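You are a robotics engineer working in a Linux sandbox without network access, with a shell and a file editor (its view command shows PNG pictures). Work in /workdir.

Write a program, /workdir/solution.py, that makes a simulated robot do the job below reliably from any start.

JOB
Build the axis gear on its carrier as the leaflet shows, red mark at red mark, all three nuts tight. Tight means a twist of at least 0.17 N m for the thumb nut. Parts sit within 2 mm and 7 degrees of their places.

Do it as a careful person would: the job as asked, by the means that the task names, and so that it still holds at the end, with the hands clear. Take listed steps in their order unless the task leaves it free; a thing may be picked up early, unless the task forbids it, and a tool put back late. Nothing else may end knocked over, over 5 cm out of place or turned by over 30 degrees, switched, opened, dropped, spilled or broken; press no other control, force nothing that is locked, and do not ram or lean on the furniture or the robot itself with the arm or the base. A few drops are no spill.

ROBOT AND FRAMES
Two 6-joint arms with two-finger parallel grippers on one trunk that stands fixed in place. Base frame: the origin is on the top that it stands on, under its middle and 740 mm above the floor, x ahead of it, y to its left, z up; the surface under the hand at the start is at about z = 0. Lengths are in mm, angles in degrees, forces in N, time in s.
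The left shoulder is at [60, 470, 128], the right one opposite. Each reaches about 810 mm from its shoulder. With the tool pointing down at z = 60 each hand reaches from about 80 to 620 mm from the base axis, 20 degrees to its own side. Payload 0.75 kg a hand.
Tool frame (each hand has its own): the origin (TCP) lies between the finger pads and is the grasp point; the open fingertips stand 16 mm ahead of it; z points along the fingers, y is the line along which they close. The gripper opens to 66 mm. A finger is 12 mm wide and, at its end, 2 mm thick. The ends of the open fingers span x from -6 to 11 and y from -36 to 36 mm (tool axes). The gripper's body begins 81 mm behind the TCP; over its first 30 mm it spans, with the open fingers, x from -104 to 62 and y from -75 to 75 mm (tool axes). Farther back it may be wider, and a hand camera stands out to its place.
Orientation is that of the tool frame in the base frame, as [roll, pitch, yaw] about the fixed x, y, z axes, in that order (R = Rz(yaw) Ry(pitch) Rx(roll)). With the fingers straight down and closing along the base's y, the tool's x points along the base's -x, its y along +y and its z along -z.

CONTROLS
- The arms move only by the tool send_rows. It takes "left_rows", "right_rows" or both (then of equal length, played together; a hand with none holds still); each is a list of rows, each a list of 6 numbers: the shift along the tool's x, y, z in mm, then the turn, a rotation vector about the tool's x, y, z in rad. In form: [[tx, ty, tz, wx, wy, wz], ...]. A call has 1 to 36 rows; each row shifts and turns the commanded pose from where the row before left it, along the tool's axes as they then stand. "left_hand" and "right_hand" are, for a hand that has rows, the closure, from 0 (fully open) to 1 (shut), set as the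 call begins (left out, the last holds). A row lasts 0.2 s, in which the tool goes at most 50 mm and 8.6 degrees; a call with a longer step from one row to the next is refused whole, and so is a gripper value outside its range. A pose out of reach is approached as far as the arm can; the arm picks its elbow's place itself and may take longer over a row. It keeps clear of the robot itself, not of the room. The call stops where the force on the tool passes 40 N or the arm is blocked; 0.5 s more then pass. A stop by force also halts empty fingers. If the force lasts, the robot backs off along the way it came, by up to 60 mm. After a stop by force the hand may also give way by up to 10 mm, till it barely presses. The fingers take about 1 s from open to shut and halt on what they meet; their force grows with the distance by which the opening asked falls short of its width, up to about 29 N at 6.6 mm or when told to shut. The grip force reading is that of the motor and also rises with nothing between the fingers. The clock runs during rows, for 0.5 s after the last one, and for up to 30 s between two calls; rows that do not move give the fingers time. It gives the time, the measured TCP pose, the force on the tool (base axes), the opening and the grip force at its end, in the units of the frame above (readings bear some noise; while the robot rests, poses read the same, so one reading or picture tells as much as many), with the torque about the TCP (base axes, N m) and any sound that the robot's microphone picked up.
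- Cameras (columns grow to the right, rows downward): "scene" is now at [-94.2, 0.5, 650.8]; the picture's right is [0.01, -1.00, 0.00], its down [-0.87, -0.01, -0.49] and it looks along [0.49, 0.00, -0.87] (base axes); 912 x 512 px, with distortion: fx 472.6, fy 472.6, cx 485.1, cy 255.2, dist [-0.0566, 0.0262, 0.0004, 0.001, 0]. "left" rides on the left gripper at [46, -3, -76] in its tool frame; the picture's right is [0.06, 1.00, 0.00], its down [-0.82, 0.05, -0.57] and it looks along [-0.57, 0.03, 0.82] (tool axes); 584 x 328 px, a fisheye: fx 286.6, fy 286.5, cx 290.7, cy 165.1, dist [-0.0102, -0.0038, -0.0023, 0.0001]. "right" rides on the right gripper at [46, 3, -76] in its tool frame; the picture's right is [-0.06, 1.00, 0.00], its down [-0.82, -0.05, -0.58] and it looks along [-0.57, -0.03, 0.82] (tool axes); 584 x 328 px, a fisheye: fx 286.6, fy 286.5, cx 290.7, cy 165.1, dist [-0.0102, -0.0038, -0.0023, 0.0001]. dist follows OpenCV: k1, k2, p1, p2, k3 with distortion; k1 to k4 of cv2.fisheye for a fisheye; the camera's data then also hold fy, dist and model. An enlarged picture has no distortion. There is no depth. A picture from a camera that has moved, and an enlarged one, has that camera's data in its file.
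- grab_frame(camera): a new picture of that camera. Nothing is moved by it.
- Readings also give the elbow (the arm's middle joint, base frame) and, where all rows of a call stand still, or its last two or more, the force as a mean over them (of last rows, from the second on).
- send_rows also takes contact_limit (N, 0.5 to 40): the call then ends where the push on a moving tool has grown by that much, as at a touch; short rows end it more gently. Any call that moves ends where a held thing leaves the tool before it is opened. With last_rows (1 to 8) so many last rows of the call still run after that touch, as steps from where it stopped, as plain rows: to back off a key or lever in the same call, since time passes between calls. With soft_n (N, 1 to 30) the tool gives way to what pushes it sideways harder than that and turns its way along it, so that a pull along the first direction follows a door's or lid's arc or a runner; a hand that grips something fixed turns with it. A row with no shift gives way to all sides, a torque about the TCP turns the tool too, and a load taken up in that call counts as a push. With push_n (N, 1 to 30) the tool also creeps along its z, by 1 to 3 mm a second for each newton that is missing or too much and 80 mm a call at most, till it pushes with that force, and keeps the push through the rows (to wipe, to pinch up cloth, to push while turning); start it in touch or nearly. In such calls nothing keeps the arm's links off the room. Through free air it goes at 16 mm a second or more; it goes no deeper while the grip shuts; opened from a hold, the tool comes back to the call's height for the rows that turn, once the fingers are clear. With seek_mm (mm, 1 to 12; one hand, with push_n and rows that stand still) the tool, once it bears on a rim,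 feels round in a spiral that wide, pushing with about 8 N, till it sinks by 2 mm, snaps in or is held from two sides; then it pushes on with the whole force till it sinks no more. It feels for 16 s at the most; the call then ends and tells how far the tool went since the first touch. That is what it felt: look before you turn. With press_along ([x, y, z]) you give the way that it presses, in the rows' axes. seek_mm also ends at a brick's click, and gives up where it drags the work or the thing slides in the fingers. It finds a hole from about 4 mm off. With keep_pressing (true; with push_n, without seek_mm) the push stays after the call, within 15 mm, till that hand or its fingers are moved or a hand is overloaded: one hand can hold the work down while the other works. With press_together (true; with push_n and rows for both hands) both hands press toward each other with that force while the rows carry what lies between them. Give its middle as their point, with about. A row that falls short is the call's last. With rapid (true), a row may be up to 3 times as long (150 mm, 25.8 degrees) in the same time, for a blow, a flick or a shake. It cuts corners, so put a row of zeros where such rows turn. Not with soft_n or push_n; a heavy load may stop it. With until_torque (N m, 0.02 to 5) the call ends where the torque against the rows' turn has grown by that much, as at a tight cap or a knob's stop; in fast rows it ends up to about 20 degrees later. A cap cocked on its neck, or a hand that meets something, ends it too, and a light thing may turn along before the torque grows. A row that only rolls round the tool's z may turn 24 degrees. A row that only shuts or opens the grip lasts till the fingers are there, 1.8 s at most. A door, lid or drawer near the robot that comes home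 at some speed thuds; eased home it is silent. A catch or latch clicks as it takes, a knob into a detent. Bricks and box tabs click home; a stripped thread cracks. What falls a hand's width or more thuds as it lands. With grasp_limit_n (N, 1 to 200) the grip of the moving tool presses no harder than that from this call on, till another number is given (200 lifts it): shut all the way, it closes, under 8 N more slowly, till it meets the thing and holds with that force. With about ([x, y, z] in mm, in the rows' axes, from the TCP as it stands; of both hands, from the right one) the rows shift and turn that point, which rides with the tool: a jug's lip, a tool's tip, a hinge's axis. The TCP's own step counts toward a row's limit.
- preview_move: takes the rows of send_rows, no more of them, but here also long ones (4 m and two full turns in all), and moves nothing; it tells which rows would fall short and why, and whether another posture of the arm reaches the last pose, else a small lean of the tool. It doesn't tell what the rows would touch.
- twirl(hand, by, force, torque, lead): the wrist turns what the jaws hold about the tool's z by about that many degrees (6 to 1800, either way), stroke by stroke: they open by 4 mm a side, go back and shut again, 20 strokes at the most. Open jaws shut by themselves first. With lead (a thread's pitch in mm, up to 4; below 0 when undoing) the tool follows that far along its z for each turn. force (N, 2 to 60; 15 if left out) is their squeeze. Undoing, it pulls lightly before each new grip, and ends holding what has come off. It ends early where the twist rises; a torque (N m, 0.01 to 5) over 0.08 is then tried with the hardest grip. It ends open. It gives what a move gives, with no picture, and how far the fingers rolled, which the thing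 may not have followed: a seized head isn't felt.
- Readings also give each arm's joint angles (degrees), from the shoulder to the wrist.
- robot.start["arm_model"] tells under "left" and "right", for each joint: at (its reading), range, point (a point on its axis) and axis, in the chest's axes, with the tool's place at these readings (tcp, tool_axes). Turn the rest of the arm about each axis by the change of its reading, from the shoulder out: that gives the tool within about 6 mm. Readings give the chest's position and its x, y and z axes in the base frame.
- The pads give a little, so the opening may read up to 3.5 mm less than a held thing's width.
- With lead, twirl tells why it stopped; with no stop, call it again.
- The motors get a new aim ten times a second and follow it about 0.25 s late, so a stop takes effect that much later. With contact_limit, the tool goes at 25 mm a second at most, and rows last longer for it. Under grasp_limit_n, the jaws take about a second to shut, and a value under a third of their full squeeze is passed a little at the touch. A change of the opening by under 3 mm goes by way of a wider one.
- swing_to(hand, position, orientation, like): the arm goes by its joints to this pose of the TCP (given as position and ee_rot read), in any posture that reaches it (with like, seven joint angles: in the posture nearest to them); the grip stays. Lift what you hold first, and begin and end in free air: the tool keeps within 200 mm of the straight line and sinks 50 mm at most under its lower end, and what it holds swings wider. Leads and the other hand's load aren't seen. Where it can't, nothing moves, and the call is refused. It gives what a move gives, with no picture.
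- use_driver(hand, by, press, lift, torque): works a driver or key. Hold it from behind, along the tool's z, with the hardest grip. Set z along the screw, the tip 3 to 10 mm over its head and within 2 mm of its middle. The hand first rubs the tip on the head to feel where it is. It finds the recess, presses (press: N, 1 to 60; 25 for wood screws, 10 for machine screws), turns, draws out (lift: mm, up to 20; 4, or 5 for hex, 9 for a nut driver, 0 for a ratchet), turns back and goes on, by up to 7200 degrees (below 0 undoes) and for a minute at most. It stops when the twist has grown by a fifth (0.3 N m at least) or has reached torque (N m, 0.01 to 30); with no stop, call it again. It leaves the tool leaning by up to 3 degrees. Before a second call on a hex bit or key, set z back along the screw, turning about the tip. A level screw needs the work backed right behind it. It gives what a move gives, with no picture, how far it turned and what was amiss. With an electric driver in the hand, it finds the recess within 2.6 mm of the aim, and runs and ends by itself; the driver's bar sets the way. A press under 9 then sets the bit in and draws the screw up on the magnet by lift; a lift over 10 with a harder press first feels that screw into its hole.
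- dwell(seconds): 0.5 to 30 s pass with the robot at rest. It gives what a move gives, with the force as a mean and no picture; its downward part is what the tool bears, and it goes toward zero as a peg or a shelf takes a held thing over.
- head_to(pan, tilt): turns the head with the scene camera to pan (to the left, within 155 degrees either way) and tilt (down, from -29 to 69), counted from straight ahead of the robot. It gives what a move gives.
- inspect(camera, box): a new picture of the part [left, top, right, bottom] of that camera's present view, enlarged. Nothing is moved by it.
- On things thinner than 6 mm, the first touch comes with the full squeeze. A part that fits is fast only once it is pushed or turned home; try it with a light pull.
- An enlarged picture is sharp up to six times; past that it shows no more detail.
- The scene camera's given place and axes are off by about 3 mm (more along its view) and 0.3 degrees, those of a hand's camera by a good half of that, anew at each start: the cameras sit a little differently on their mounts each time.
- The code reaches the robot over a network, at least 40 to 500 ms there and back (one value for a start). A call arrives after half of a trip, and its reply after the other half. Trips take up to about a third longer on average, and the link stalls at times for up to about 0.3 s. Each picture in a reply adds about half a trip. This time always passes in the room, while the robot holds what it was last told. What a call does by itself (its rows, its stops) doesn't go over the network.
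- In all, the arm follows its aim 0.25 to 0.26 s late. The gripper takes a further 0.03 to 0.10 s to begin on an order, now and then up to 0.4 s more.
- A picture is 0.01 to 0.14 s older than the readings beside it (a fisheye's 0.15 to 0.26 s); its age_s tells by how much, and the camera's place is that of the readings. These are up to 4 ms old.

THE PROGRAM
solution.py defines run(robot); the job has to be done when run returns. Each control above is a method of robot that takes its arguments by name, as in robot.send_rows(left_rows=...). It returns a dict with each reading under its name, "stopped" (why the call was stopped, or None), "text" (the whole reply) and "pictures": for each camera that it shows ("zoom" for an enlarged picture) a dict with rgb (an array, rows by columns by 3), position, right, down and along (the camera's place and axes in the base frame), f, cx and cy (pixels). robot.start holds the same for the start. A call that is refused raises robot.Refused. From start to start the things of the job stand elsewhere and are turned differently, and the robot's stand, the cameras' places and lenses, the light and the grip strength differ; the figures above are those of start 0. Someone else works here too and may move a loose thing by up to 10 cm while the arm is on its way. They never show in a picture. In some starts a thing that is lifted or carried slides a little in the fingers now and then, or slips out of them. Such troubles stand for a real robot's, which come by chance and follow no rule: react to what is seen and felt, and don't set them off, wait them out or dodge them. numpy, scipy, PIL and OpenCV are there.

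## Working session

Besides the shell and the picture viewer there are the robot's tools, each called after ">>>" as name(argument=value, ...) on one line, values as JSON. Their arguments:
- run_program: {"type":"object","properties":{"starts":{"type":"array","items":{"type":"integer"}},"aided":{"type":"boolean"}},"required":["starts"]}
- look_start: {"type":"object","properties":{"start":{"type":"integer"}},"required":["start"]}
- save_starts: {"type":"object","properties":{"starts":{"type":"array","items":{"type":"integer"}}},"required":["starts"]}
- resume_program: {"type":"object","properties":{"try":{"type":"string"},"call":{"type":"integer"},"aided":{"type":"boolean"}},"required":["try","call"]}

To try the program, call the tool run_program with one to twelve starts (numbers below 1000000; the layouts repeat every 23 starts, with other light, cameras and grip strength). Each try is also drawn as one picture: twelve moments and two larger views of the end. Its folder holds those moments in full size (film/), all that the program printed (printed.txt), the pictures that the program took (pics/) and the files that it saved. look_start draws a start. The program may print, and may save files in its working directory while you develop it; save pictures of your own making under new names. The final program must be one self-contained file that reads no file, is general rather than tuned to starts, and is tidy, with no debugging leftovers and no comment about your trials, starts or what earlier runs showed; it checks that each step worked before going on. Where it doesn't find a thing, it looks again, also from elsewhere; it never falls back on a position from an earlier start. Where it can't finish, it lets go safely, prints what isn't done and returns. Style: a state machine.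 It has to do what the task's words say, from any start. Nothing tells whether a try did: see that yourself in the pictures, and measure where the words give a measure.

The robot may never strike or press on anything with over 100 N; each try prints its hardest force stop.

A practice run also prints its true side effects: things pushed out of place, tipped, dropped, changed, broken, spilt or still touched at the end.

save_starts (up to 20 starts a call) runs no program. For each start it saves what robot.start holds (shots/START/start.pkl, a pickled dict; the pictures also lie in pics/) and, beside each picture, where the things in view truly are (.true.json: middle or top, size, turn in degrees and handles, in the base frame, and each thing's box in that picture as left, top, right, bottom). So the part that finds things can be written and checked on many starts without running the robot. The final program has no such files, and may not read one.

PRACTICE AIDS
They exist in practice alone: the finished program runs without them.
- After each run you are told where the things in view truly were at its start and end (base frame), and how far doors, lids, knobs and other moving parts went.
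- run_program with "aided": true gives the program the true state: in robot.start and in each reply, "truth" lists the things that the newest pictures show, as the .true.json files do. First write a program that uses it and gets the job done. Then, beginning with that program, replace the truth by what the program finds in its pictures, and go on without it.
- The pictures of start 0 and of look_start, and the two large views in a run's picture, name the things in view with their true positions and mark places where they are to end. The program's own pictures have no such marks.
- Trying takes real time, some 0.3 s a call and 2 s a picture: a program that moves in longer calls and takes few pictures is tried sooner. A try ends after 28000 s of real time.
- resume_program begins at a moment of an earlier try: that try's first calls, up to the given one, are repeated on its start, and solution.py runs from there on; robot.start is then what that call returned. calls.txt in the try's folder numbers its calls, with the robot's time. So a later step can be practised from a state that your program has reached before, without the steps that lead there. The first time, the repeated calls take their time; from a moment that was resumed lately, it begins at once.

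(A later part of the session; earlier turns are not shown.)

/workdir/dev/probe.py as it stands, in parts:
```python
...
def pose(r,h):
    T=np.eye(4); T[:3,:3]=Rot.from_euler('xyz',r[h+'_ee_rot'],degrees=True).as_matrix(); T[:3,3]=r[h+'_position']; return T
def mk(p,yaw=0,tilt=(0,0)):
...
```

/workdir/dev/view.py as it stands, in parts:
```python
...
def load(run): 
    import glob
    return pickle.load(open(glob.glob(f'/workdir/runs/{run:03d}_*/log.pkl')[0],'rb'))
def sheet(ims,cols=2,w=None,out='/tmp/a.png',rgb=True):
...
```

View /tmp/a.png

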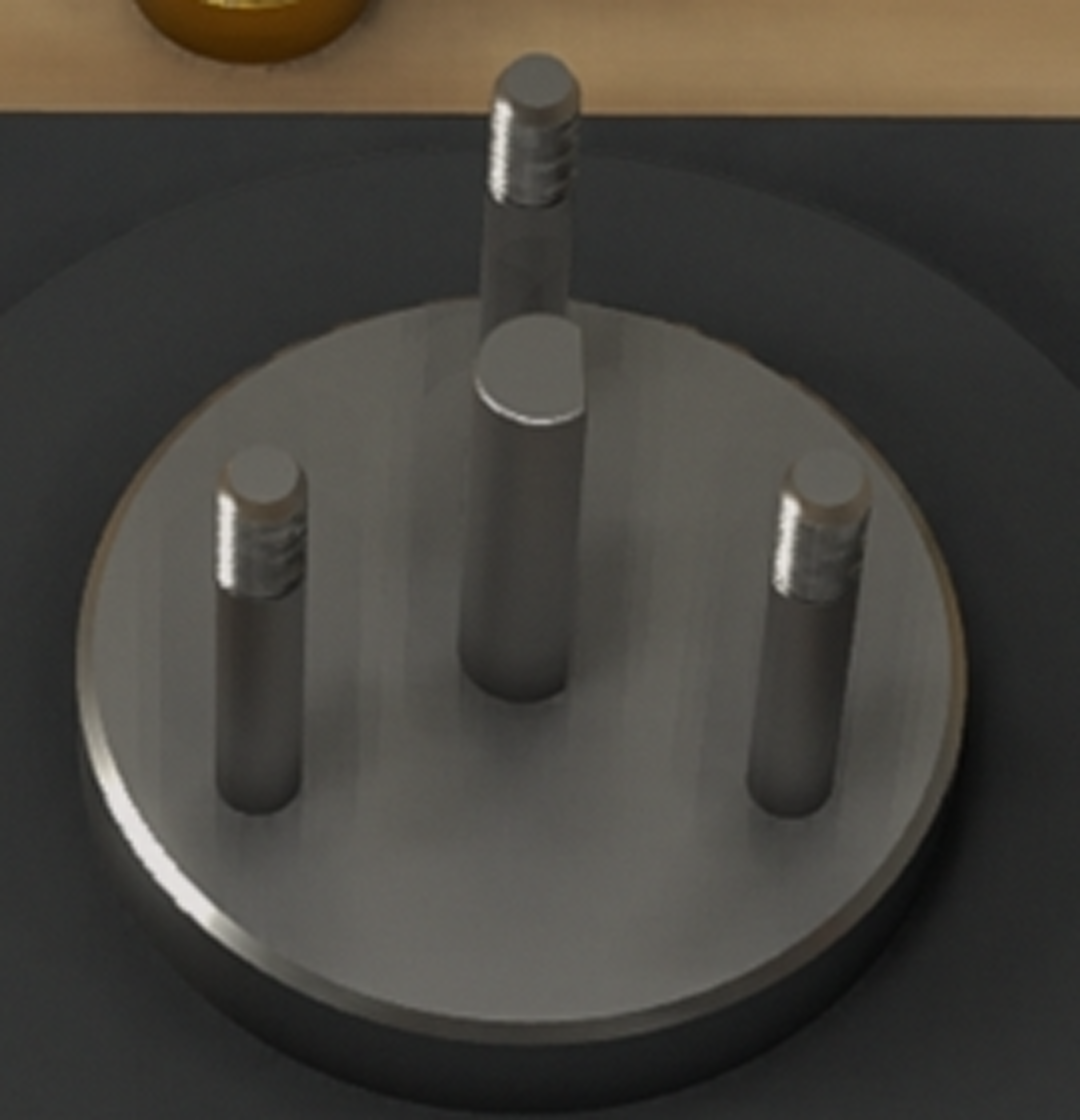

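```bash
cd /workdir/dev; cat > core.py <<'EOF'
import numpy as np
import cv2
from scipy.spatial.transform import Rotation

UP = np.array([0.0, 0.0, 1.0])


# ---------------------------------------------------------------- geometry

def turn(vector):
    """Rotation matrix of a rotation vector given in degrees."""
    return cv2.Rodrigues(np.radians(np.asarray(vector, float)))[0]


def turn_of(matrix):
    """Rotation vector, in degrees, of a rotation matrix."""
    return np.degrees(Rotation.from_matrix(matrix[:3, :3]).as_rotvec())


def frame(place=(0, 0, 0), axes=None, yaw=0.0):
    T = np.eye(4)
    T[:3, :3] = turn([0, 0, yaw]) if axes is None else axes
    T[:3, 3] = place
    return T


def inv(T):
    return frame(-T[:3, :3].T @ T[:3, 3], T[:3, :3].T)


def carry(T, points):
    return np.asarray(points, float) @ T[:3, :3].T + T[:3, 3]


def nudge(T, step):
    """T shifted (mm) and turned (degrees) in its own axes."""
    return T @ frame(step[:3], turn(step[3:]))


def step_between(A, B):
    D = inv(A) @ B
    return np.r_[D[:3, 3], turn_of(D)]


def norm(v):
    return np.linalg.norm(v, axis=-1)


def unit(v):
    v = np.asarray(v, float)
    return v / np.maximum(norm(v), 1e-12)[..., None]


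def wrap(angle, period=360.0):
    return (angle + period / 2) % period - period / 2


def heading(angle):
    return np.array([np.cos(np.radians(angle)), np.sin(np.radians(angle)), 0.0])


def bearing(v):
    return float(np.degrees(np.arctan2(v[1], v[0])))


def yaw_of(T):
    return bearing([T[0, 0] + T[1, 1], T[1, 0] - T[0, 1]])


def lean_of(T):
    return float(np.degrees(np.arccos(np.clip(T[2, 2], -1, 1))))


# ---------------------------------------------------------------- shapes

def circle(radius, centre=(0, 0), count=96):
    a = (np.arange(count) + 0.5) * 2 * np.pi / count
    return np.c_[np.cos(a), np.sin(a)] * radius + np.asarray(centre)[:2]


def resample(outline, spacing, least=16):
    """Evenly spaced points of a closed outline, with their tangents."""
    closed = np.vstack([outline, outline[:1]])
    s = np.r_[0, np.cumsum(norm(np.diff(closed, axis=0)))]
    count = max(least, int(s[-1] / spacing))
    at = (np.arange(count) + 0.5) * s[-1] / count

    def point(t):
        return np.c_[np.interp(t % s[-1], s, closed[:, 0]), np.interp(t % s[-1], s, closed[:, 1])]
    return point(at), unit(point(at + 0.4) - point(at - 0.4))


class Shape:
    """A body made of upright slabs, with the edges that a camera can see on it."""
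    CELL = 0.25

    def __init__(self, spacing):
        self.spacing = spacing
        self.points, self.tangents, self.names = np.zeros((0, 3)), np.zeros((0, 3)), []
        self.walls, self.slabs = [], []

    def edge(self, outline, z, name=''):
        p, t = resample(outline, self.spacing)
        self.points = np.vstack([self.points, np.c_[p, np.full(len(p), z)]])
        self.tangents = np.vstack([self.tangents, np.c_[t, np.zeros(len(p))]])
        self.names += [name] * len(p)

    def wall(self, outline, z0, z1, name=''):
        count = max(2, int((z1 - z0) / self.spacing))
        p, t = resample(outline, 0.5, 64)
        self.walls.append((p, np.c_[t[:, 1], -t[:, 0]], z0 + (np.arange(count) + 0.5) * (z1 - z0) / count, name))

    def slab(self, outline, z0, z1, holes=()):
        low, high = outline.min(0) - 1, outline.max(0) + 1
        mask = np.zeros(np.ceil((high - low) / self.CELL).astype(int)[::-1] + 1, np.uint8)
        for loop, value in [(outline, 1)] + [(hole, 0) for hole in holes]:
            cv2.fillPoly(mask, [np.round((loop - low) / self.CELL * 16).astype(np.int32)], value, shift=4)
        mask = cv2.erode(mask, cv2.getStructuringElement(cv2.MORPH_ELLIPSE, (5, 5)))
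        self.slabs.append((np.r_[low, z0 + 0.3], np.r_[high, z1 - 0.3], mask.astype(bool)))

    def edges(self, eye):
        """Points and directions of the edges and of the outline as seen from eye."""
        points, tangents, names, normals = [self.points], [self.tangents], list(self.names), [np.cross(self.tangents, UP)]
        for p, n, heights, name in self.walls:
            facing = ((eye[:2] - p) * n).sum(1) > 0
            for i in np.flatnonzero(facing != np.roll(facing, 1)):
                points.append(np.c_[np.tile((p[i] + p[i - 1]) / 2, (len(heights), 1)), heights])
                tangents.append(np.tile(UP, (len(heights), 1)))
                names += [name] * len(heights)
                normals.append(np.tile(np.r_[n[i], 0], (len(heights), 1)))
        self.last = np.array(names), np.vstack(normals)
        return np.vstack(points), np.vstack(tangents)

    def hides(self, points, eye):
        """Which of the points lie behind this body."""
        hidden = np.zeros(len(points), bool)
        ray = eye - points
        ray[np.abs(ray) < 1e-9] = 1e-9
        for low, high, mask in self.slabs:
            a, b = (low - points) / ray, (high - points) / ray
            enter = np.maximum(np.minimum(a, b).max(1), 0)
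            leave = np.minimum(np.maximum(a, b).min(1), 1)
            k = np.flatnonzero((enter < leave) & ~hidden)
            if len(k):
                t = enter[k, None] + (leave - enter)[k, None] * np.linspace(0, 1, 16)
                cell = np.round((points[k, None, :2] + t[..., None] * ray[k, None, :2] - low[:2]) / self.CELL).astype(int)
                hidden[k] = mask[cell[..., 1], cell[..., 0]].any(1)
        return hidden


# ---------------------------------------------------------------- pictures

class View:
    """A picture with its lens and the pose (T) that its camera is taken to have."""

    def __init__(self, picture):
        self.rgb = np.ascontiguousarray(picture['rgb'])
        self.tone = np.sqrt(self.rgb.astype(np.float32) + 6) * 16
        self.size = np.array(self.rgb.shape[1::-1])
        self.focal = np.array([picture['f'], picture.get('fy', picture['f'])], float)
        self.centre = np.array([picture['cx'], picture['cy']], float)
        self.model, self.dist = picture.get('model'), picture.get('dist')
        axes = np.array([picture['right'], picture['down'], picture['along']], float).T
        self.T = frame(picture['position'], Rotation.from_matrix(axes).as_matrix())
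        self.covers = []

    def project(self, points):
        p = carry(inv(self.T), points)
        if self.model == 'fisheye':
            r = np.maximum(norm(p[..., :2]), 1e-9)
            a = np.arctan2(r, p[..., 2])
            xy = p[..., :2] * (a * np.polyval(np.r_[self.dist[::-1], 1], a * a) / r)[..., None]
        else:
            xy = p[..., :2] / np.maximum(p[..., 2:], 1e-3)
            if self.model is not None:
                k1, k2, p1, p2, k3 = self.dist
                x, y = xy[..., 0], xy[..., 1]
                r = x * x + y * y
                k = 1 + r * (k1 + r * (k2 + r * k3))
                xy = np.stack([x * k + 2 * p1 * x * y + p2 * (r + 2 * x * x),
                               y * k + p1 * (r + 2 * y * y) + 2 * p2 * x * y], -1)
        return xy * self.focal + self.centre

    def inside(self, pixels, margin=3):
        ok = ((pixels > margin) & (pixels < self.size - 1 - margin)).all(-1)
        if self.model == 'fisheye':
            ok &= norm((pixels - self.centre) / self.focal) < 0.98
        return ok

    def sample(self, pixels, image=None):
        pixels = pixels.astype(np.float32)
        flat = pixels.reshape(len(pixels), -1, 2)
        image = self.tone if image is None else image
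        out = cv2.remap(image, flat[..., 0], flat[..., 1], cv2.INTER_LINEAR, borderMode=cv2.BORDER_REPLICATE)
        return out.reshape(pixels.shape[:-1] + image.shape[2:])

    def visible_edges(self, bodies, T, others=()):
        """Edge points and directions, in the frame T, of bodies (shape, pose in T) that nothing hides."""
        placed = [(shape, T @ pose) for shape, pose in bodies]
        eye = self.T[:3, 3]
        points, tangents, names, normals = [], [], [], []
        for shape, pose in placed:
            p, t = shape.edges(carry(inv(pose), eye))
            points.append(carry(pose, p))
            tangents.append(t @ pose[:3, :3].T)
            names.append(shape.last[0])
            normals.append(shape.last[1] @ pose[:3, :3].T)
        points, tangents = np.vstack(points), np.vstack(tangents)
        keep = np.flatnonzero(self.inside(self.project(points)))
        for shape, pose in placed + list(others) + [(shape, self.T @ pose) for shape, pose in self.covers]:
            back = inv(pose)
            keep = keep[~shape.hides(carry(back, points[keep]), carry(back, eye))]
        self.last = np.concatenate(names)[keep], np.vstack(normals)[keep] @ T[:3, :3]
        return carry(inv(T), points[keep]), tangents[keep] @ T[:3, :3]

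    def across(self, points, tangents):
        """Pixels of edge points and the picture's directions along and across them."""
        pixels = self.project(points)
        along = unit(self.project(points + 0.05 * tangents) - pixels)
        return pixels, along, along[:, ::-1] * [1, -1]

    def profiles(self, points, tangents, reach):
        """Edge strength on a line across each edge point, for whole pixels from -reach to reach."""
        pixels, along, normal = self.across(points, tangents)
        s = np.arange(-reach - 2, reach + 3)
        grid = (pixels[:, None, None] + normal[:, None, None] * s[:, None, None]
                + along[:, None, None] * np.array([-2, -1, 0, 1, 2])[:, None])
        line = self.sample(grid).mean(2)
        slope = (2 * (line[:, 3:-1] - line[:, 1:-3]) + line[:, 4:] - line[:, :-4]) / 8
        return pixels, normal, norm(slope)


EDGE = 3.0


def nearest_edges(strength, width):
    """For each profile the offset and the clearness of its best peak near the middle."""
    reach = strength.shape[1] // 2
    a, b, c = strength[:, :-2], strength[:, 1:-1], strength[:, 2:]
    s = np.arange(1 - reach, reach)
    clear = b * b / (b * b + EDGE ** 2) * ((b >= a) & (b > c))
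    best = (clear * b ** 0.3 * np.exp(-0.5 * (s / width[:, None]) ** 2)).argmax(1)
    k = np.arange(len(best))
    a, b, c = a[k, best], b[k, best], c[k, best]
    return s[best] + np.clip(0.5 * (a - c) / np.minimum(a - 2 * b + c, -1e-6), -0.5, 0.5), clear[k, best]


class Fit:
    """The pose T of some bodies that lays their edges on those of the views."""

    def __init__(self, views, bodies, start, spread, others=(), widths=(2.0, 1.0, 0.5, 0.25), prior=None):
        T, prior = start, start if prior is None else prior
        hold = np.diag(1 / np.maximum(np.asarray(spread, float), 1e-3) ** 2)
        self.T, self.share, self.count, self.info = T, 0.0, 0, hold
        for width in widths:
            seen = [(view, *view.visible_edges(bodies, T, others)) for view in views]
            seen = [item for item in seen if len(item[1]) > 3]
            if not seen:
                return
            for _ in range(3):
                J, r, clear, tolerance = map(np.concatenate, zip(*(self.match(*item, T, width) for item in seen)))
                step, offset = np.zeros(6), step_between(prior, T)
                for _ in range(4):
                    agree = clear / (1 + ((r - J @ step) / tolerance) ** 2) ** 2
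                    w = agree / (2 * tolerance) ** 2
                    self.info = J.T @ (J * w[:, None]) + hold
                    step = np.linalg.solve(self.info, J.T @ (w * r) - hold @ offset)
                T = nudge(T, step)
        self.T, self.share, self.count = T, float(agree.mean()), len(agree)

    @staticmethod
    def match(view, points, tangents, T, width):
        world = carry(T, points)
        scale = view.focal[0] / norm(world - view.T[:3, 3])
        width = np.maximum(width * scale, 1.0)
        pixels, normal, strength = view.profiles(world, tangents @ T[:3, :3].T, int(2 * width.max()) + 2)
        offset, clear = nearest_edges(strength, width)
        J = np.stack([((view.project(carry(nudge(T, d), points)) - pixels) * normal).sum(1) / 0.01
                      for d in np.eye(6) * 0.01], 1)
        return J, offset, clear, width * 0.8


def draw(view, bodies, T, others=(), zoom=1, img=None, colour=(0, 255, 0)):
    img = cv2.resize(view.rgb, None, fx=zoom, fy=zoom, interpolation=cv2.INTER_CUBIC) if img is None else img
    p, _ = view.visible_edges(bodies, T, others)
    for u in (view.project(carry(T, p)) + 0.5) * zoom - 0.5:
        cv2.circle(img, tuple(np.round(u * 16).astype(int)), 12, colour, -1, cv2.LINE_AA, 4)
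    return img
EOF
cat > m0.py <<'EOF'
from core import *
def dee(r,flat,centre=(0,0)):
    p=circle(r); p[:,1]=np.maximum(p[:,1],-flat); return p+centre
def square(h): return np.array([[-h,-h],[h,-h],[h,h],[-h,h]],float)
def base(g):
    s=Shape(3.0)
    s.edge(square(80),g['zp'],'plate_t'); s.edge(square(80),0,'plate_b'); s.slab(square(80),0,g['zp'])
    s.edge(circle(68),g['zd'],'disc_t'); s.slab(circle(68),g['zp'],g['zd'])
    s.edge(circle(41),g['zb']-1,'boss_o'); s.edge(circle(40),g['zb'],'boss_i'); s.slab(circle(41),g['zd'],g['zb']-1);s.slab(circle(40),g['zb']-2,g['zb'])
    for c in square(68):
        s.edge(circle(4,c),g['zp']+3,'screw'); s.slab(circle(4,c),g['zp'],g['zp']+3)
    s.spacing=2
    for a in (0,120,240):
        c=heading(a)*g['R']
        s.edge(circle(3,c),g['zs'],'stud_t'); s.wall(circle(4,c),g['zb'],g['zs']-1,'stud_w'); s.slab(circle(4,c),g['zb'],g['zs']-1)
    s.edge(dee(5.5,4),g['zh'],'shaft_t'); s.wall(dee(5.5,4),g['zb'],g['zh'],'shaft_w'); s.slab(dee(5.5,4),g['zb'],g['zh'])
    return s
G=dict(zp=6,zd=12,zb=29,R=28.5,zs=82,zh=78)
EOF
cat > t1.py <<'EOF'
from m0 import *; from view import *
L=load(5); P=[l for l in L if l['kind']=='pic']
B=[(base(G),np.eye(4))]
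v=View(P[1]['pic'])
f=Fit([v],B,frame([302.5,-26.6,0]),[5,5,5,.5,.5,3]); print(f.T,f.share,f.count)
TB=f.T
ims=[draw(v,B,f.T)]
for p in [p for p in P if p['tag']=='cal'][:24:5]:
    v=View(p['pic']); im=draw(v,B,TB,zoom=1.56,colour=(255,0,0))
    f=Fit([v],B,TB,[15,15,15,5,5,5],widths=(12,8,5,3,2,1,.5)); print(step_between(TB,f.T).round(1),f.share,f.count)
    ims.append(draw(v,B,f.T,zoom=1.56,img=im))
sheet(ims,2)
EOF
time python3 t1.py
```

```text
[[ 9.99991116e-01 -3.43840734e-03  2.43829374e-03  3.02037787e+02]
 [ 3.44860423e-03  9.99985275e-01 -4.19018022e-03 -2.62980420e+01]
 [-2.42385029e-03  4.19855171e-03  9.99988248e-01  1.00086259e+00]
 [ 0.00000000e+00  0.00000000e+00  0.00000000e+00  1.00000000e+00]] 0.3752402643204663 889
[-7.4 11.4 -2.3  2.6  1.4 -1.7] 0.4866422015467372 883
[ 1.1 14.5  4.4  2.  -0.1 -2.4] 0.49604805573068717 875
[-2.8 11.2  3.2  2.7  0.6 -2.2] 0.438097476714994 914
[-4.2  8.1 -0.7  3.1  1.3 -2.1] 0.41671159045441836 599
[-4.7  9.2 -1.6  2.6  1.3 -2. ] 0.4531625438966955 764
real	0m1.497s
user	0m1.529s
sys	0m0.177s
```

View /tmp/a.png

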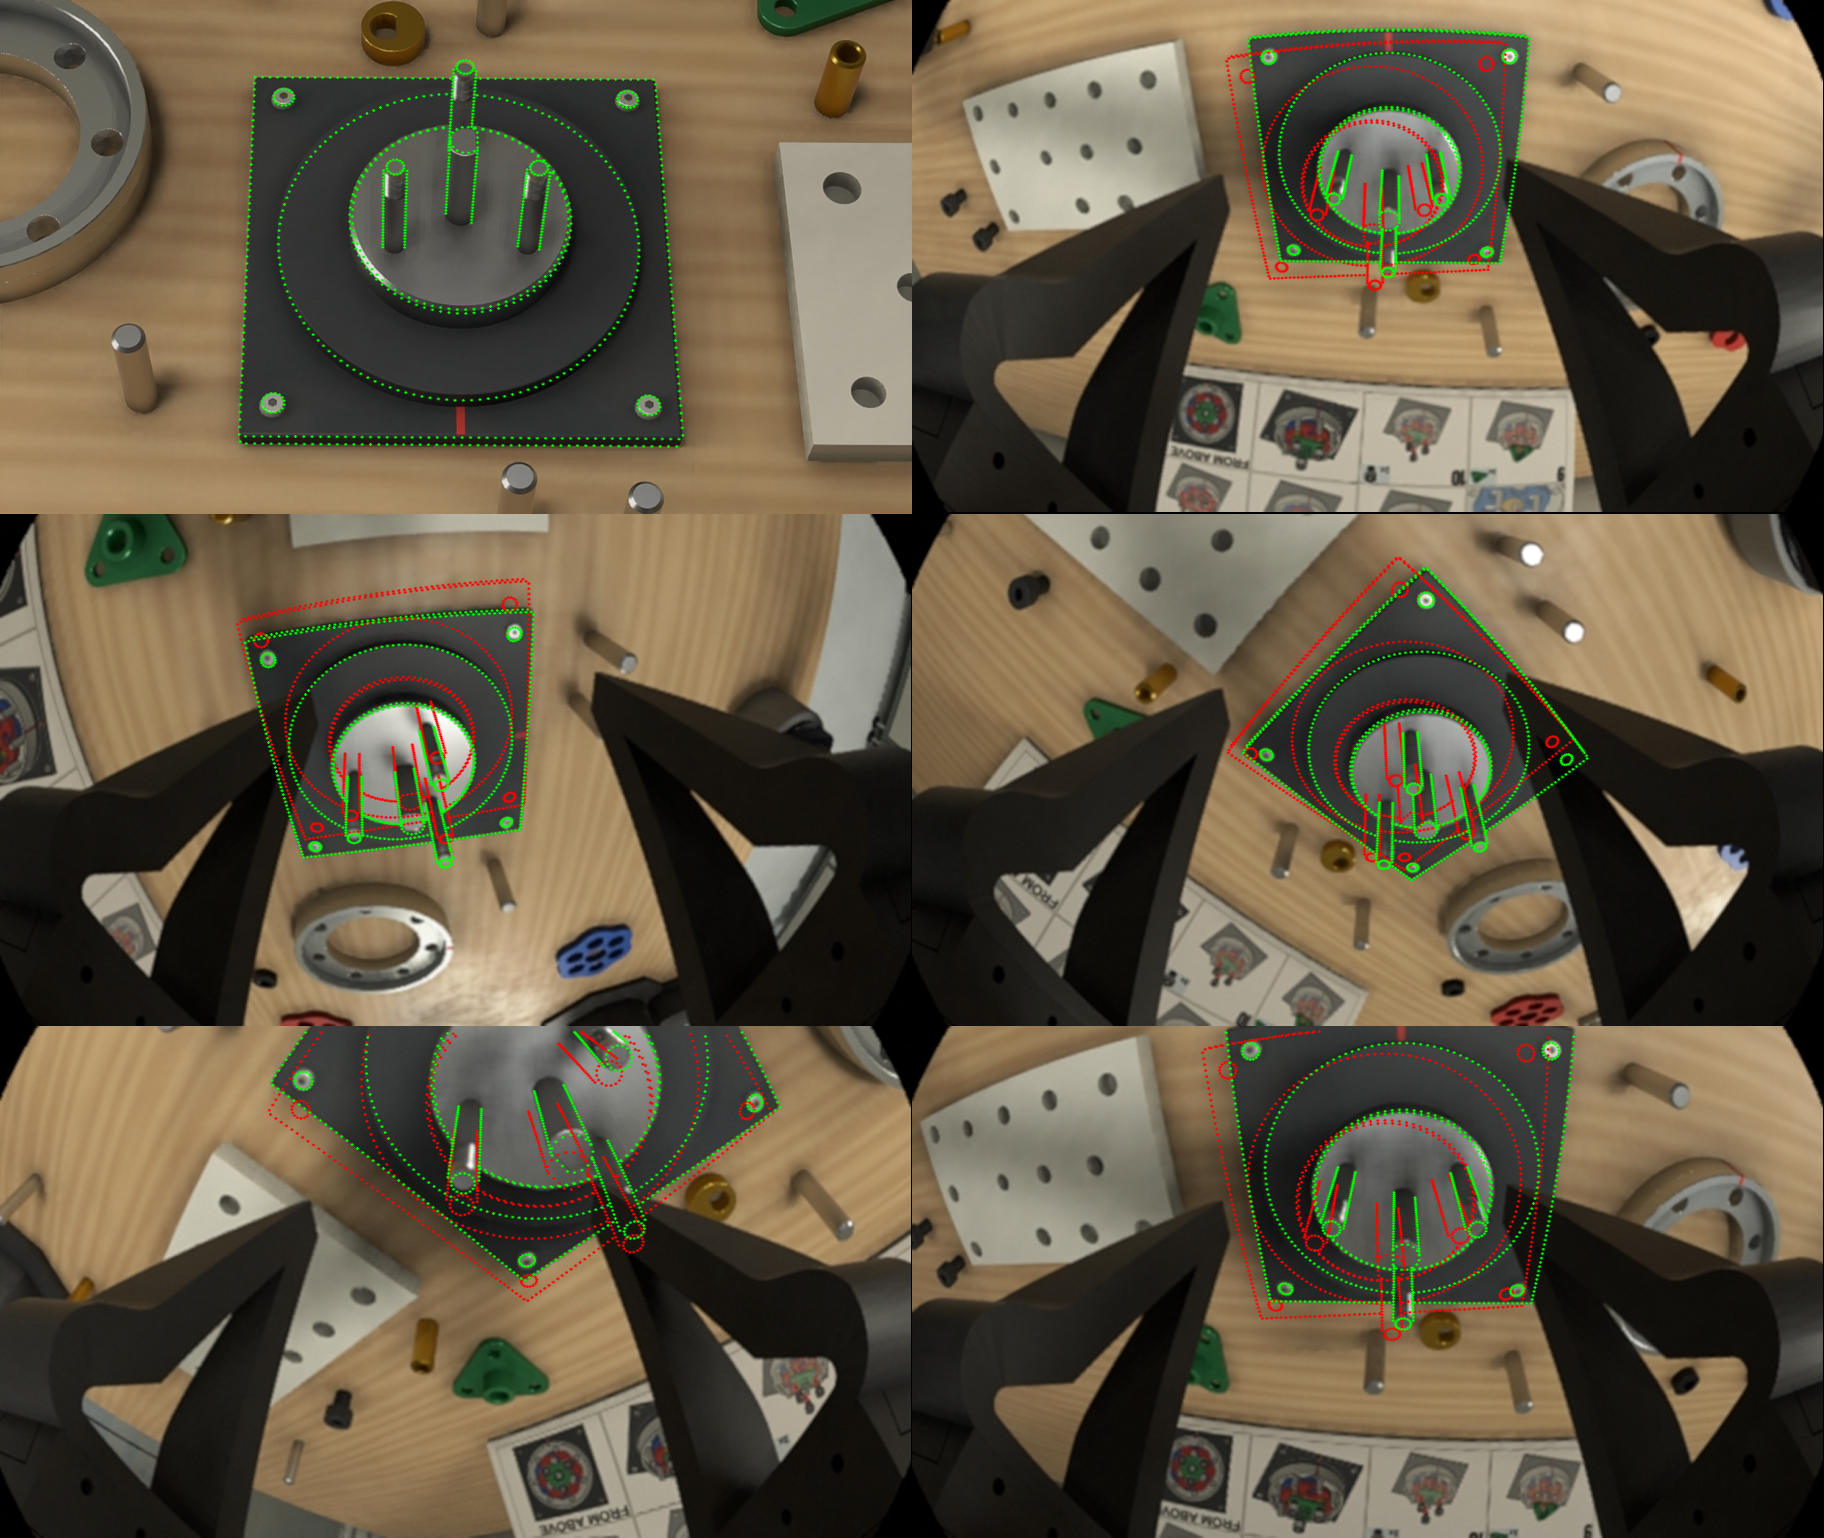

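```bash
cd /workdir/dev; cat > bundle.py <<'EOF'
from core import *
def bundle(items, free, width=0.6, spread=(5,5,5,3,3,3)):
    """items: (view, bodies, T, others). free: list of (name, 'r'|'z'). returns offsets"""
    n=len(free); H=np.eye(n)*1e-3; b=np.zeros(n); stats={}
    for v,B,T,oth in items:
        p,t=v.visible_edges(B,T,oth); names,nr=v.last
        J,r,clear,tol=Fit.match(v,p,t,T,width)
        px,_,normal=v.across(carry(T,p),t@T[:3,:3].T)
        K=np.zeros((len(p),n))
        for j,(nm,kind) in enumerate(free):
            sel=np.isin(names,nm.split('+'))
            d=nr if kind=='r' else np.tile(UP,(len(p),1)) if kind=='z' else unit(p*[1,1,0]) if kind=='R' else np.tile(np.eye(3)['xy'.index(kind)],(len(p),1))
            K[:,j]=sel*((v.project(carry(T,p+0.01*d))-px)*normal).sum(1)/0.01
        w=clear/(1+(r/tol)**2)**2/tol**2
        A=J.T@(J*w[:,None])+np.diag(1/np.array(spread,float)**2); C=J.T@(K*w[:,None]); Ai=np.linalg.inv(A)
        H+=K.T@(K*w[:,None])-C.T@Ai@C; b+=K.T@(w*r)-C.T@Ai@(J.T@(w*r))
        for nm in set(names): stats.setdefault(nm,[]).extend(clear[names==nm]/(1+(r/tol)[names==nm]**2)**2)
    x=np.linalg.solve(H,b); sd=np.sqrt(np.diag(np.linalg.inv(H)))
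    for f,a,s in zip(free,x,sd): print(f,round(a,2),'+-',round(s,2),end='; ')
    print(); print({str(k):round(float(np.mean(s)),2) for k,s in stats.items()})
    return x
EOF
cat > t2.py <<'EOF'
from m0 import *; from view import *; from bundle import *
L=load(5); P=[l for l in L if l['kind']=='pic']
G.update(zp=6,zd=12,zb=29,R=28,zs=80,zh=76)
B=[(base(G),np.eye(4))]
v=View(P[1]['pic'])
TB=Fit([v],B,frame([302.5,-26.6,0]),[5,5,5,.5,.5,3]).T
items=[];out=[]
for p in [p for p in P if p['tag']=='cal']:
    v=View(p['pic'])
    f=Fit([v],B,TB,[15,15,15,5,5,5],widths=(12,8,5,3,2,1,.5)); print(p['cam'],step_between(TB,f.T).round(1),round(f.share,2),f.count,p['r'][p['cam']+'_joint angles'])
    if f.share>0.3: items.append((v,B,f.T,()))
    out.append((p['cam'],p['r'],v.T,TB@inv(f.T)@v.T,f.share,f.info))
pickle.dump((L[0]['r']['arm_model'],TB,out),open('/tmp/cal5.pkl','wb'))
bundle(items,[('plate_b','z'),('disc_t','r'),('disc_t','z'),('boss_o','r'),('boss_o+boss_i','z'),('boss_i','r'),('screw','r'),('screw','z'),('screw','R'),('stud_t','z'),('stud_t','r'),('stud_t+stud_w','R'),('stud_w','r'),('shaft_t','z'),('shaft_t','r'),('shaft_w','r')],width=1.0)
EOF
time python3 t2.py
```

```text
right [-7.3 11.3 -2.5  2.8  1.3 -1.6] 0.51 879 [68.8, 24.9, 0.0, 63.2, -0.4, 92.4, 68.5]
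right [-1.6  8.3  0.8  2.7  0.9 -2.4] 0.37 703 [60.6, 22.9, 0.0, 82.0, 3.3, 71.2, 59.8]
right [-3.4  9.5  0.7  2.2  0.9 -2.1] 0.46 900 [64.5, 21.1, 0.0, 79.0, -0.3, 81.6, 20.0]
right [-2.4  8.5  2.   2.1  0.8 -2.5] 0.46 911 [59.6, 21.0, 0.0, 80.6, 8.9, 84.6, 13.4]
right [-1.5 12.   1.5  2.6  0.1 -2.1] 0.5 880 [58.2, 24.5, 0.0, 73.9, -0.5, 82.0, -31.7]
right [ 1.3 14.5  3.7  2.2 -0.3 -2.4] 0.51 870 [52.8, 16.8, 0.0, 79.9, 9.0, 88.0, -37.9]
right [-2.4 11.8  1.4  2.9 -0.2 -1.8] 0.47 794 [61.0, 23.6, 0.0, 79.1, -0.4, 78.0, -73.3]
right [-0.5 13.9  3.4  2.7 -0.5 -2.2] 0.45 837 [53.4, 24.3, 0.0, 71.1, 4.5, 88.2, -81.7]
right [-2.7 12.7  1.8  2.5  0.3 -2. ] 0.52 877 [61.3, 18.4, 0.0, 76.9, -0.4, 85.5, -29.1]
right [-0.3 15.2  5.8  2.5  0.4 -2.4] 0.54 867 [56.5, 6.0, 0.0, 93.4, 4.0, 73.1, -34.5]
right [-2.8 11.   3.8  2.4  0.9 -2.1] 0.45 907 [63.2, 10.4, 0.0, 88.5, -0.4, 81.5, 17.9]
right [-5.3 11.2 -0.4  2.1  1.1 -1.7] 0.49 932 [67.8, 18.8, 0.0, 73.2, -4.0, 95.7, 22.1]
right [-2.7  9.1 -0.3  2.7  0.9 -2.1] 0.4 684 [62.0, 25.7, 0.0, 75.1, -0.6, 78.6, 61.3]
right [-4.7  8.8 -0.7  2.8  1.2 -2.1] 0.41 672 [65.7, 23.6, 0.0, 78.1, -4.1, 70.7, 66.1]
right [-3.9  8.9  0.1  3.4  1.  -2.1] 0.47 618 [62.0, 25.7, 0.0, 73.9, -0.5, 80.8, 106.3]
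right [-4.2  8.  -0.9  3.4  1.1 -2. ] 0.42 593 [63.8, 29.0, 0.0, 71.0, -4.5, 84.4, 109.1]
right [-8.  10.9 -3.7  3.4  1.  -1.6] 0.48 738 [67.1, 35.5, 0.0, 49.0, -0.7, 95.8, 146.6]
right [-6.5  9.6 -3.2  3.4  0.8 -1.6] 0.42 692 [65.0, 33.9, 0.0, 59.6, -6.6, 83.4, 145.7]
right [-4.   8.4 -0.3  3.4  1.1 -2.2] 0.45 634 [61.5, 29.4, 0.0, 70.6, -0.6, 80.8, 101.5]
right [-4.8  9.6 -0.3  3.2  1.2 -2.1] 0.47 705 [63.5, 23.6, 0.0, 74.6, 0.2, 78.8, 103.2]
right [-4.9  9.2 -1.5  2.8  1.2 -2. ] 0.44 760 [65.7, 26.3, 0.0, 70.1, -0.6, 84.1, 66.1]
right [-4.8  7.8 -0.9  2.6  1.1 -2.1] 0.39 861 [66.5, 23.1, 0.0, 77.1, -0.6, 85.4, 66.4]
left [ 8.1  2.3 -5.6  1.6 -0.7 -2.9] 0.53 826 [65.9, 29.9, 0.0, 57.8, -0.1, 92.3, 65.7]
left [10.7  1.4 -4.9  2.  -1.  -3. ] 0.49 749 [69.4, 26.3, 0.0, 69.8, -6.0, 75.0, 70.1]
left [ 4.3  1.8 -6.4  1.9 -0.4 -3.2] 0.51 909 [65.7, 22.7, 0.0, 70.9, -0.1, 87.3, 20.8]
left [ 3.9  1.7 -6.3  1.8 -0.7 -3.7] 0.54 873 [60.5, 22.8, 0.0, 68.7, 9.1, 83.5, 14.9]
left [ 3.6  5.  -6.8  2.2 -0.6 -3.1] 0.51 874 [63.3, 24.0, 0.0, 65.9, -0.1, 90.1, -26.0]
left [ 1.   3.  -6.8  1.9 -0.6 -3.4] 0.47 867 [57.3, 29.9, 0.0, 65.3, 9.9, 88.4, -33.1]
left [ 2.6  6.4 -7.5  2.4 -0.9 -3.2] 0.44 807 [60.3, 28.1, 0.0, 68.1, 0.1, 84.4, -74.3]
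left [ 3.9  7.9 -5.1  2.5 -0.6 -2.6] 0.52 879 [64.1, 39.9, 0.0, 45.1, -9.8, 102.8, -72.6]
left [ 2.9  6.4 -7.3  2.1 -0.6 -3. ] 0.51 882 [60.5, 27.2, 0.0, 61.5, -0.1, 92.0, -30.2]
left [ 3.1  5.5 -5.7  2.  -0.4 -2.8] 0.55 880 [60.5, 39.9, 0.0, 43.2, -0.8, 104.7, -30.2]
left [ 4.4  1.8 -6.2  2.  -0.4 -3.2] 0.49 905 [65.5, 25.2, 0.0, 71.2, -0.1, 84.2, 20.3]
left [ 5.7  0.8 -4.7  1.9 -0.3 -2.8] 0.48 868 [68.1, 35.4, 0.0, 54.4, -0.4, 97.8, 23.1]
left [ 7.8  1.2 -5.5  1.6 -0.6 -3.1] 0.42 780 [65.5, 33.5, 0.0, 60.4, -0.1, 86.9, 64.8]
left [ 8.3 -0.4 -5.5  1.5 -0.7 -3.1] 0.48 865 [69.6, 26.6, 0.0, 64.4, 2.0, 91.1, 69.5]
left [12.7  1.  -2.6  1.1 -1.1 -2.8] 0.5 860 [71.2, 45.0, 0.0, 33.9, -0.2, 101.1, 115.9]
left [14.3  2.3 -3.1  1.5 -1.4 -2.7] 0.5 830 [73.1, 33.5, 0.0, 54.5, -6.8, 85.0, 118.0]
left [12.1  4.5 -3.1  1.4 -1.  -2.6] 0.52 894 [70.3, 54.9, 0.0, 15.0, -1.4, 109.5, 144.9]
left [13.   2.3  0.8  0.6 -1.4 -2.6] 0.49 813 [70.2, 55.7, 0.0, 13.7, -2.0, 110.6, 144.9]
left [12.3 -3.8 -3.1  0.6 -1.3 -3.2] 0.45 857 [71.1, 35.3, 0.0, 56.0, 12.4, 84.1, 106.6]
left [16.1 -1.4 -1.   1.1 -1.6 -2.9] 0.47 866 [75.2, 36.4, 0.0, 50.7, 0.8, 85.4, 111.7]
left [ 7.8 -4.6 -4.1  1.2 -0.9 -3.6] 0.49 845 [68.8, 27.8, 0.0, 73.7, 13.0, 74.4, 61.5]
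left [12.1 -3.7 -2.9  1.7 -1.5 -3.2] 0.48 850 [75.0, 19.3, 0.0, 78.1, 2.6, 68.7, 71.2]
('plate_b', 'z') 0.12 +- 0.21; ('disc_t', 'r') -0.17 +- 0.03; ('disc_t', 'z') 1.83 +- 0.12; ('boss_o', 'r') -0.07 +- 0.02; ('boss_o+boss_i', 'z') 1.56 +- 0.07; ('boss_i', 'r') 0.27 +- 0.03; ('screw', 'r') 0.15 +- 0.02; ('screw', 'z') 0.44 +- 0.08; ('screw', 'R') 0.1 +- 0.04; ('stud_t', 'z') 0.79 +- 0.09; ('stud_t', 'r') -0.02 +- 0.03; ('stud_t+stud_w', 'R') 0.04 +- 0.02; ('stud_w', 'r') -0.08 +- 0.01; ('shaft_t', 'z') 0.63 +- 0.12; ('shaft_t', 'r') 0.12 +- 0.05; ('shaft_w', 'r') 0.23 +- 0.02; 
{'disc_t': 0.2, 'plate_b': 0.76, 'shaft_t': 0.55, 'boss_i': 0.29, 'shaft_w': 0.62, 'stud_t': 0.58, 'stud_w': 0.64, 'plate_t': 0.7, 'boss_o': 0.49, 'screw': 0.56}
real	0m8.499s
user	0m8.802s
sys	0m0.427s
```

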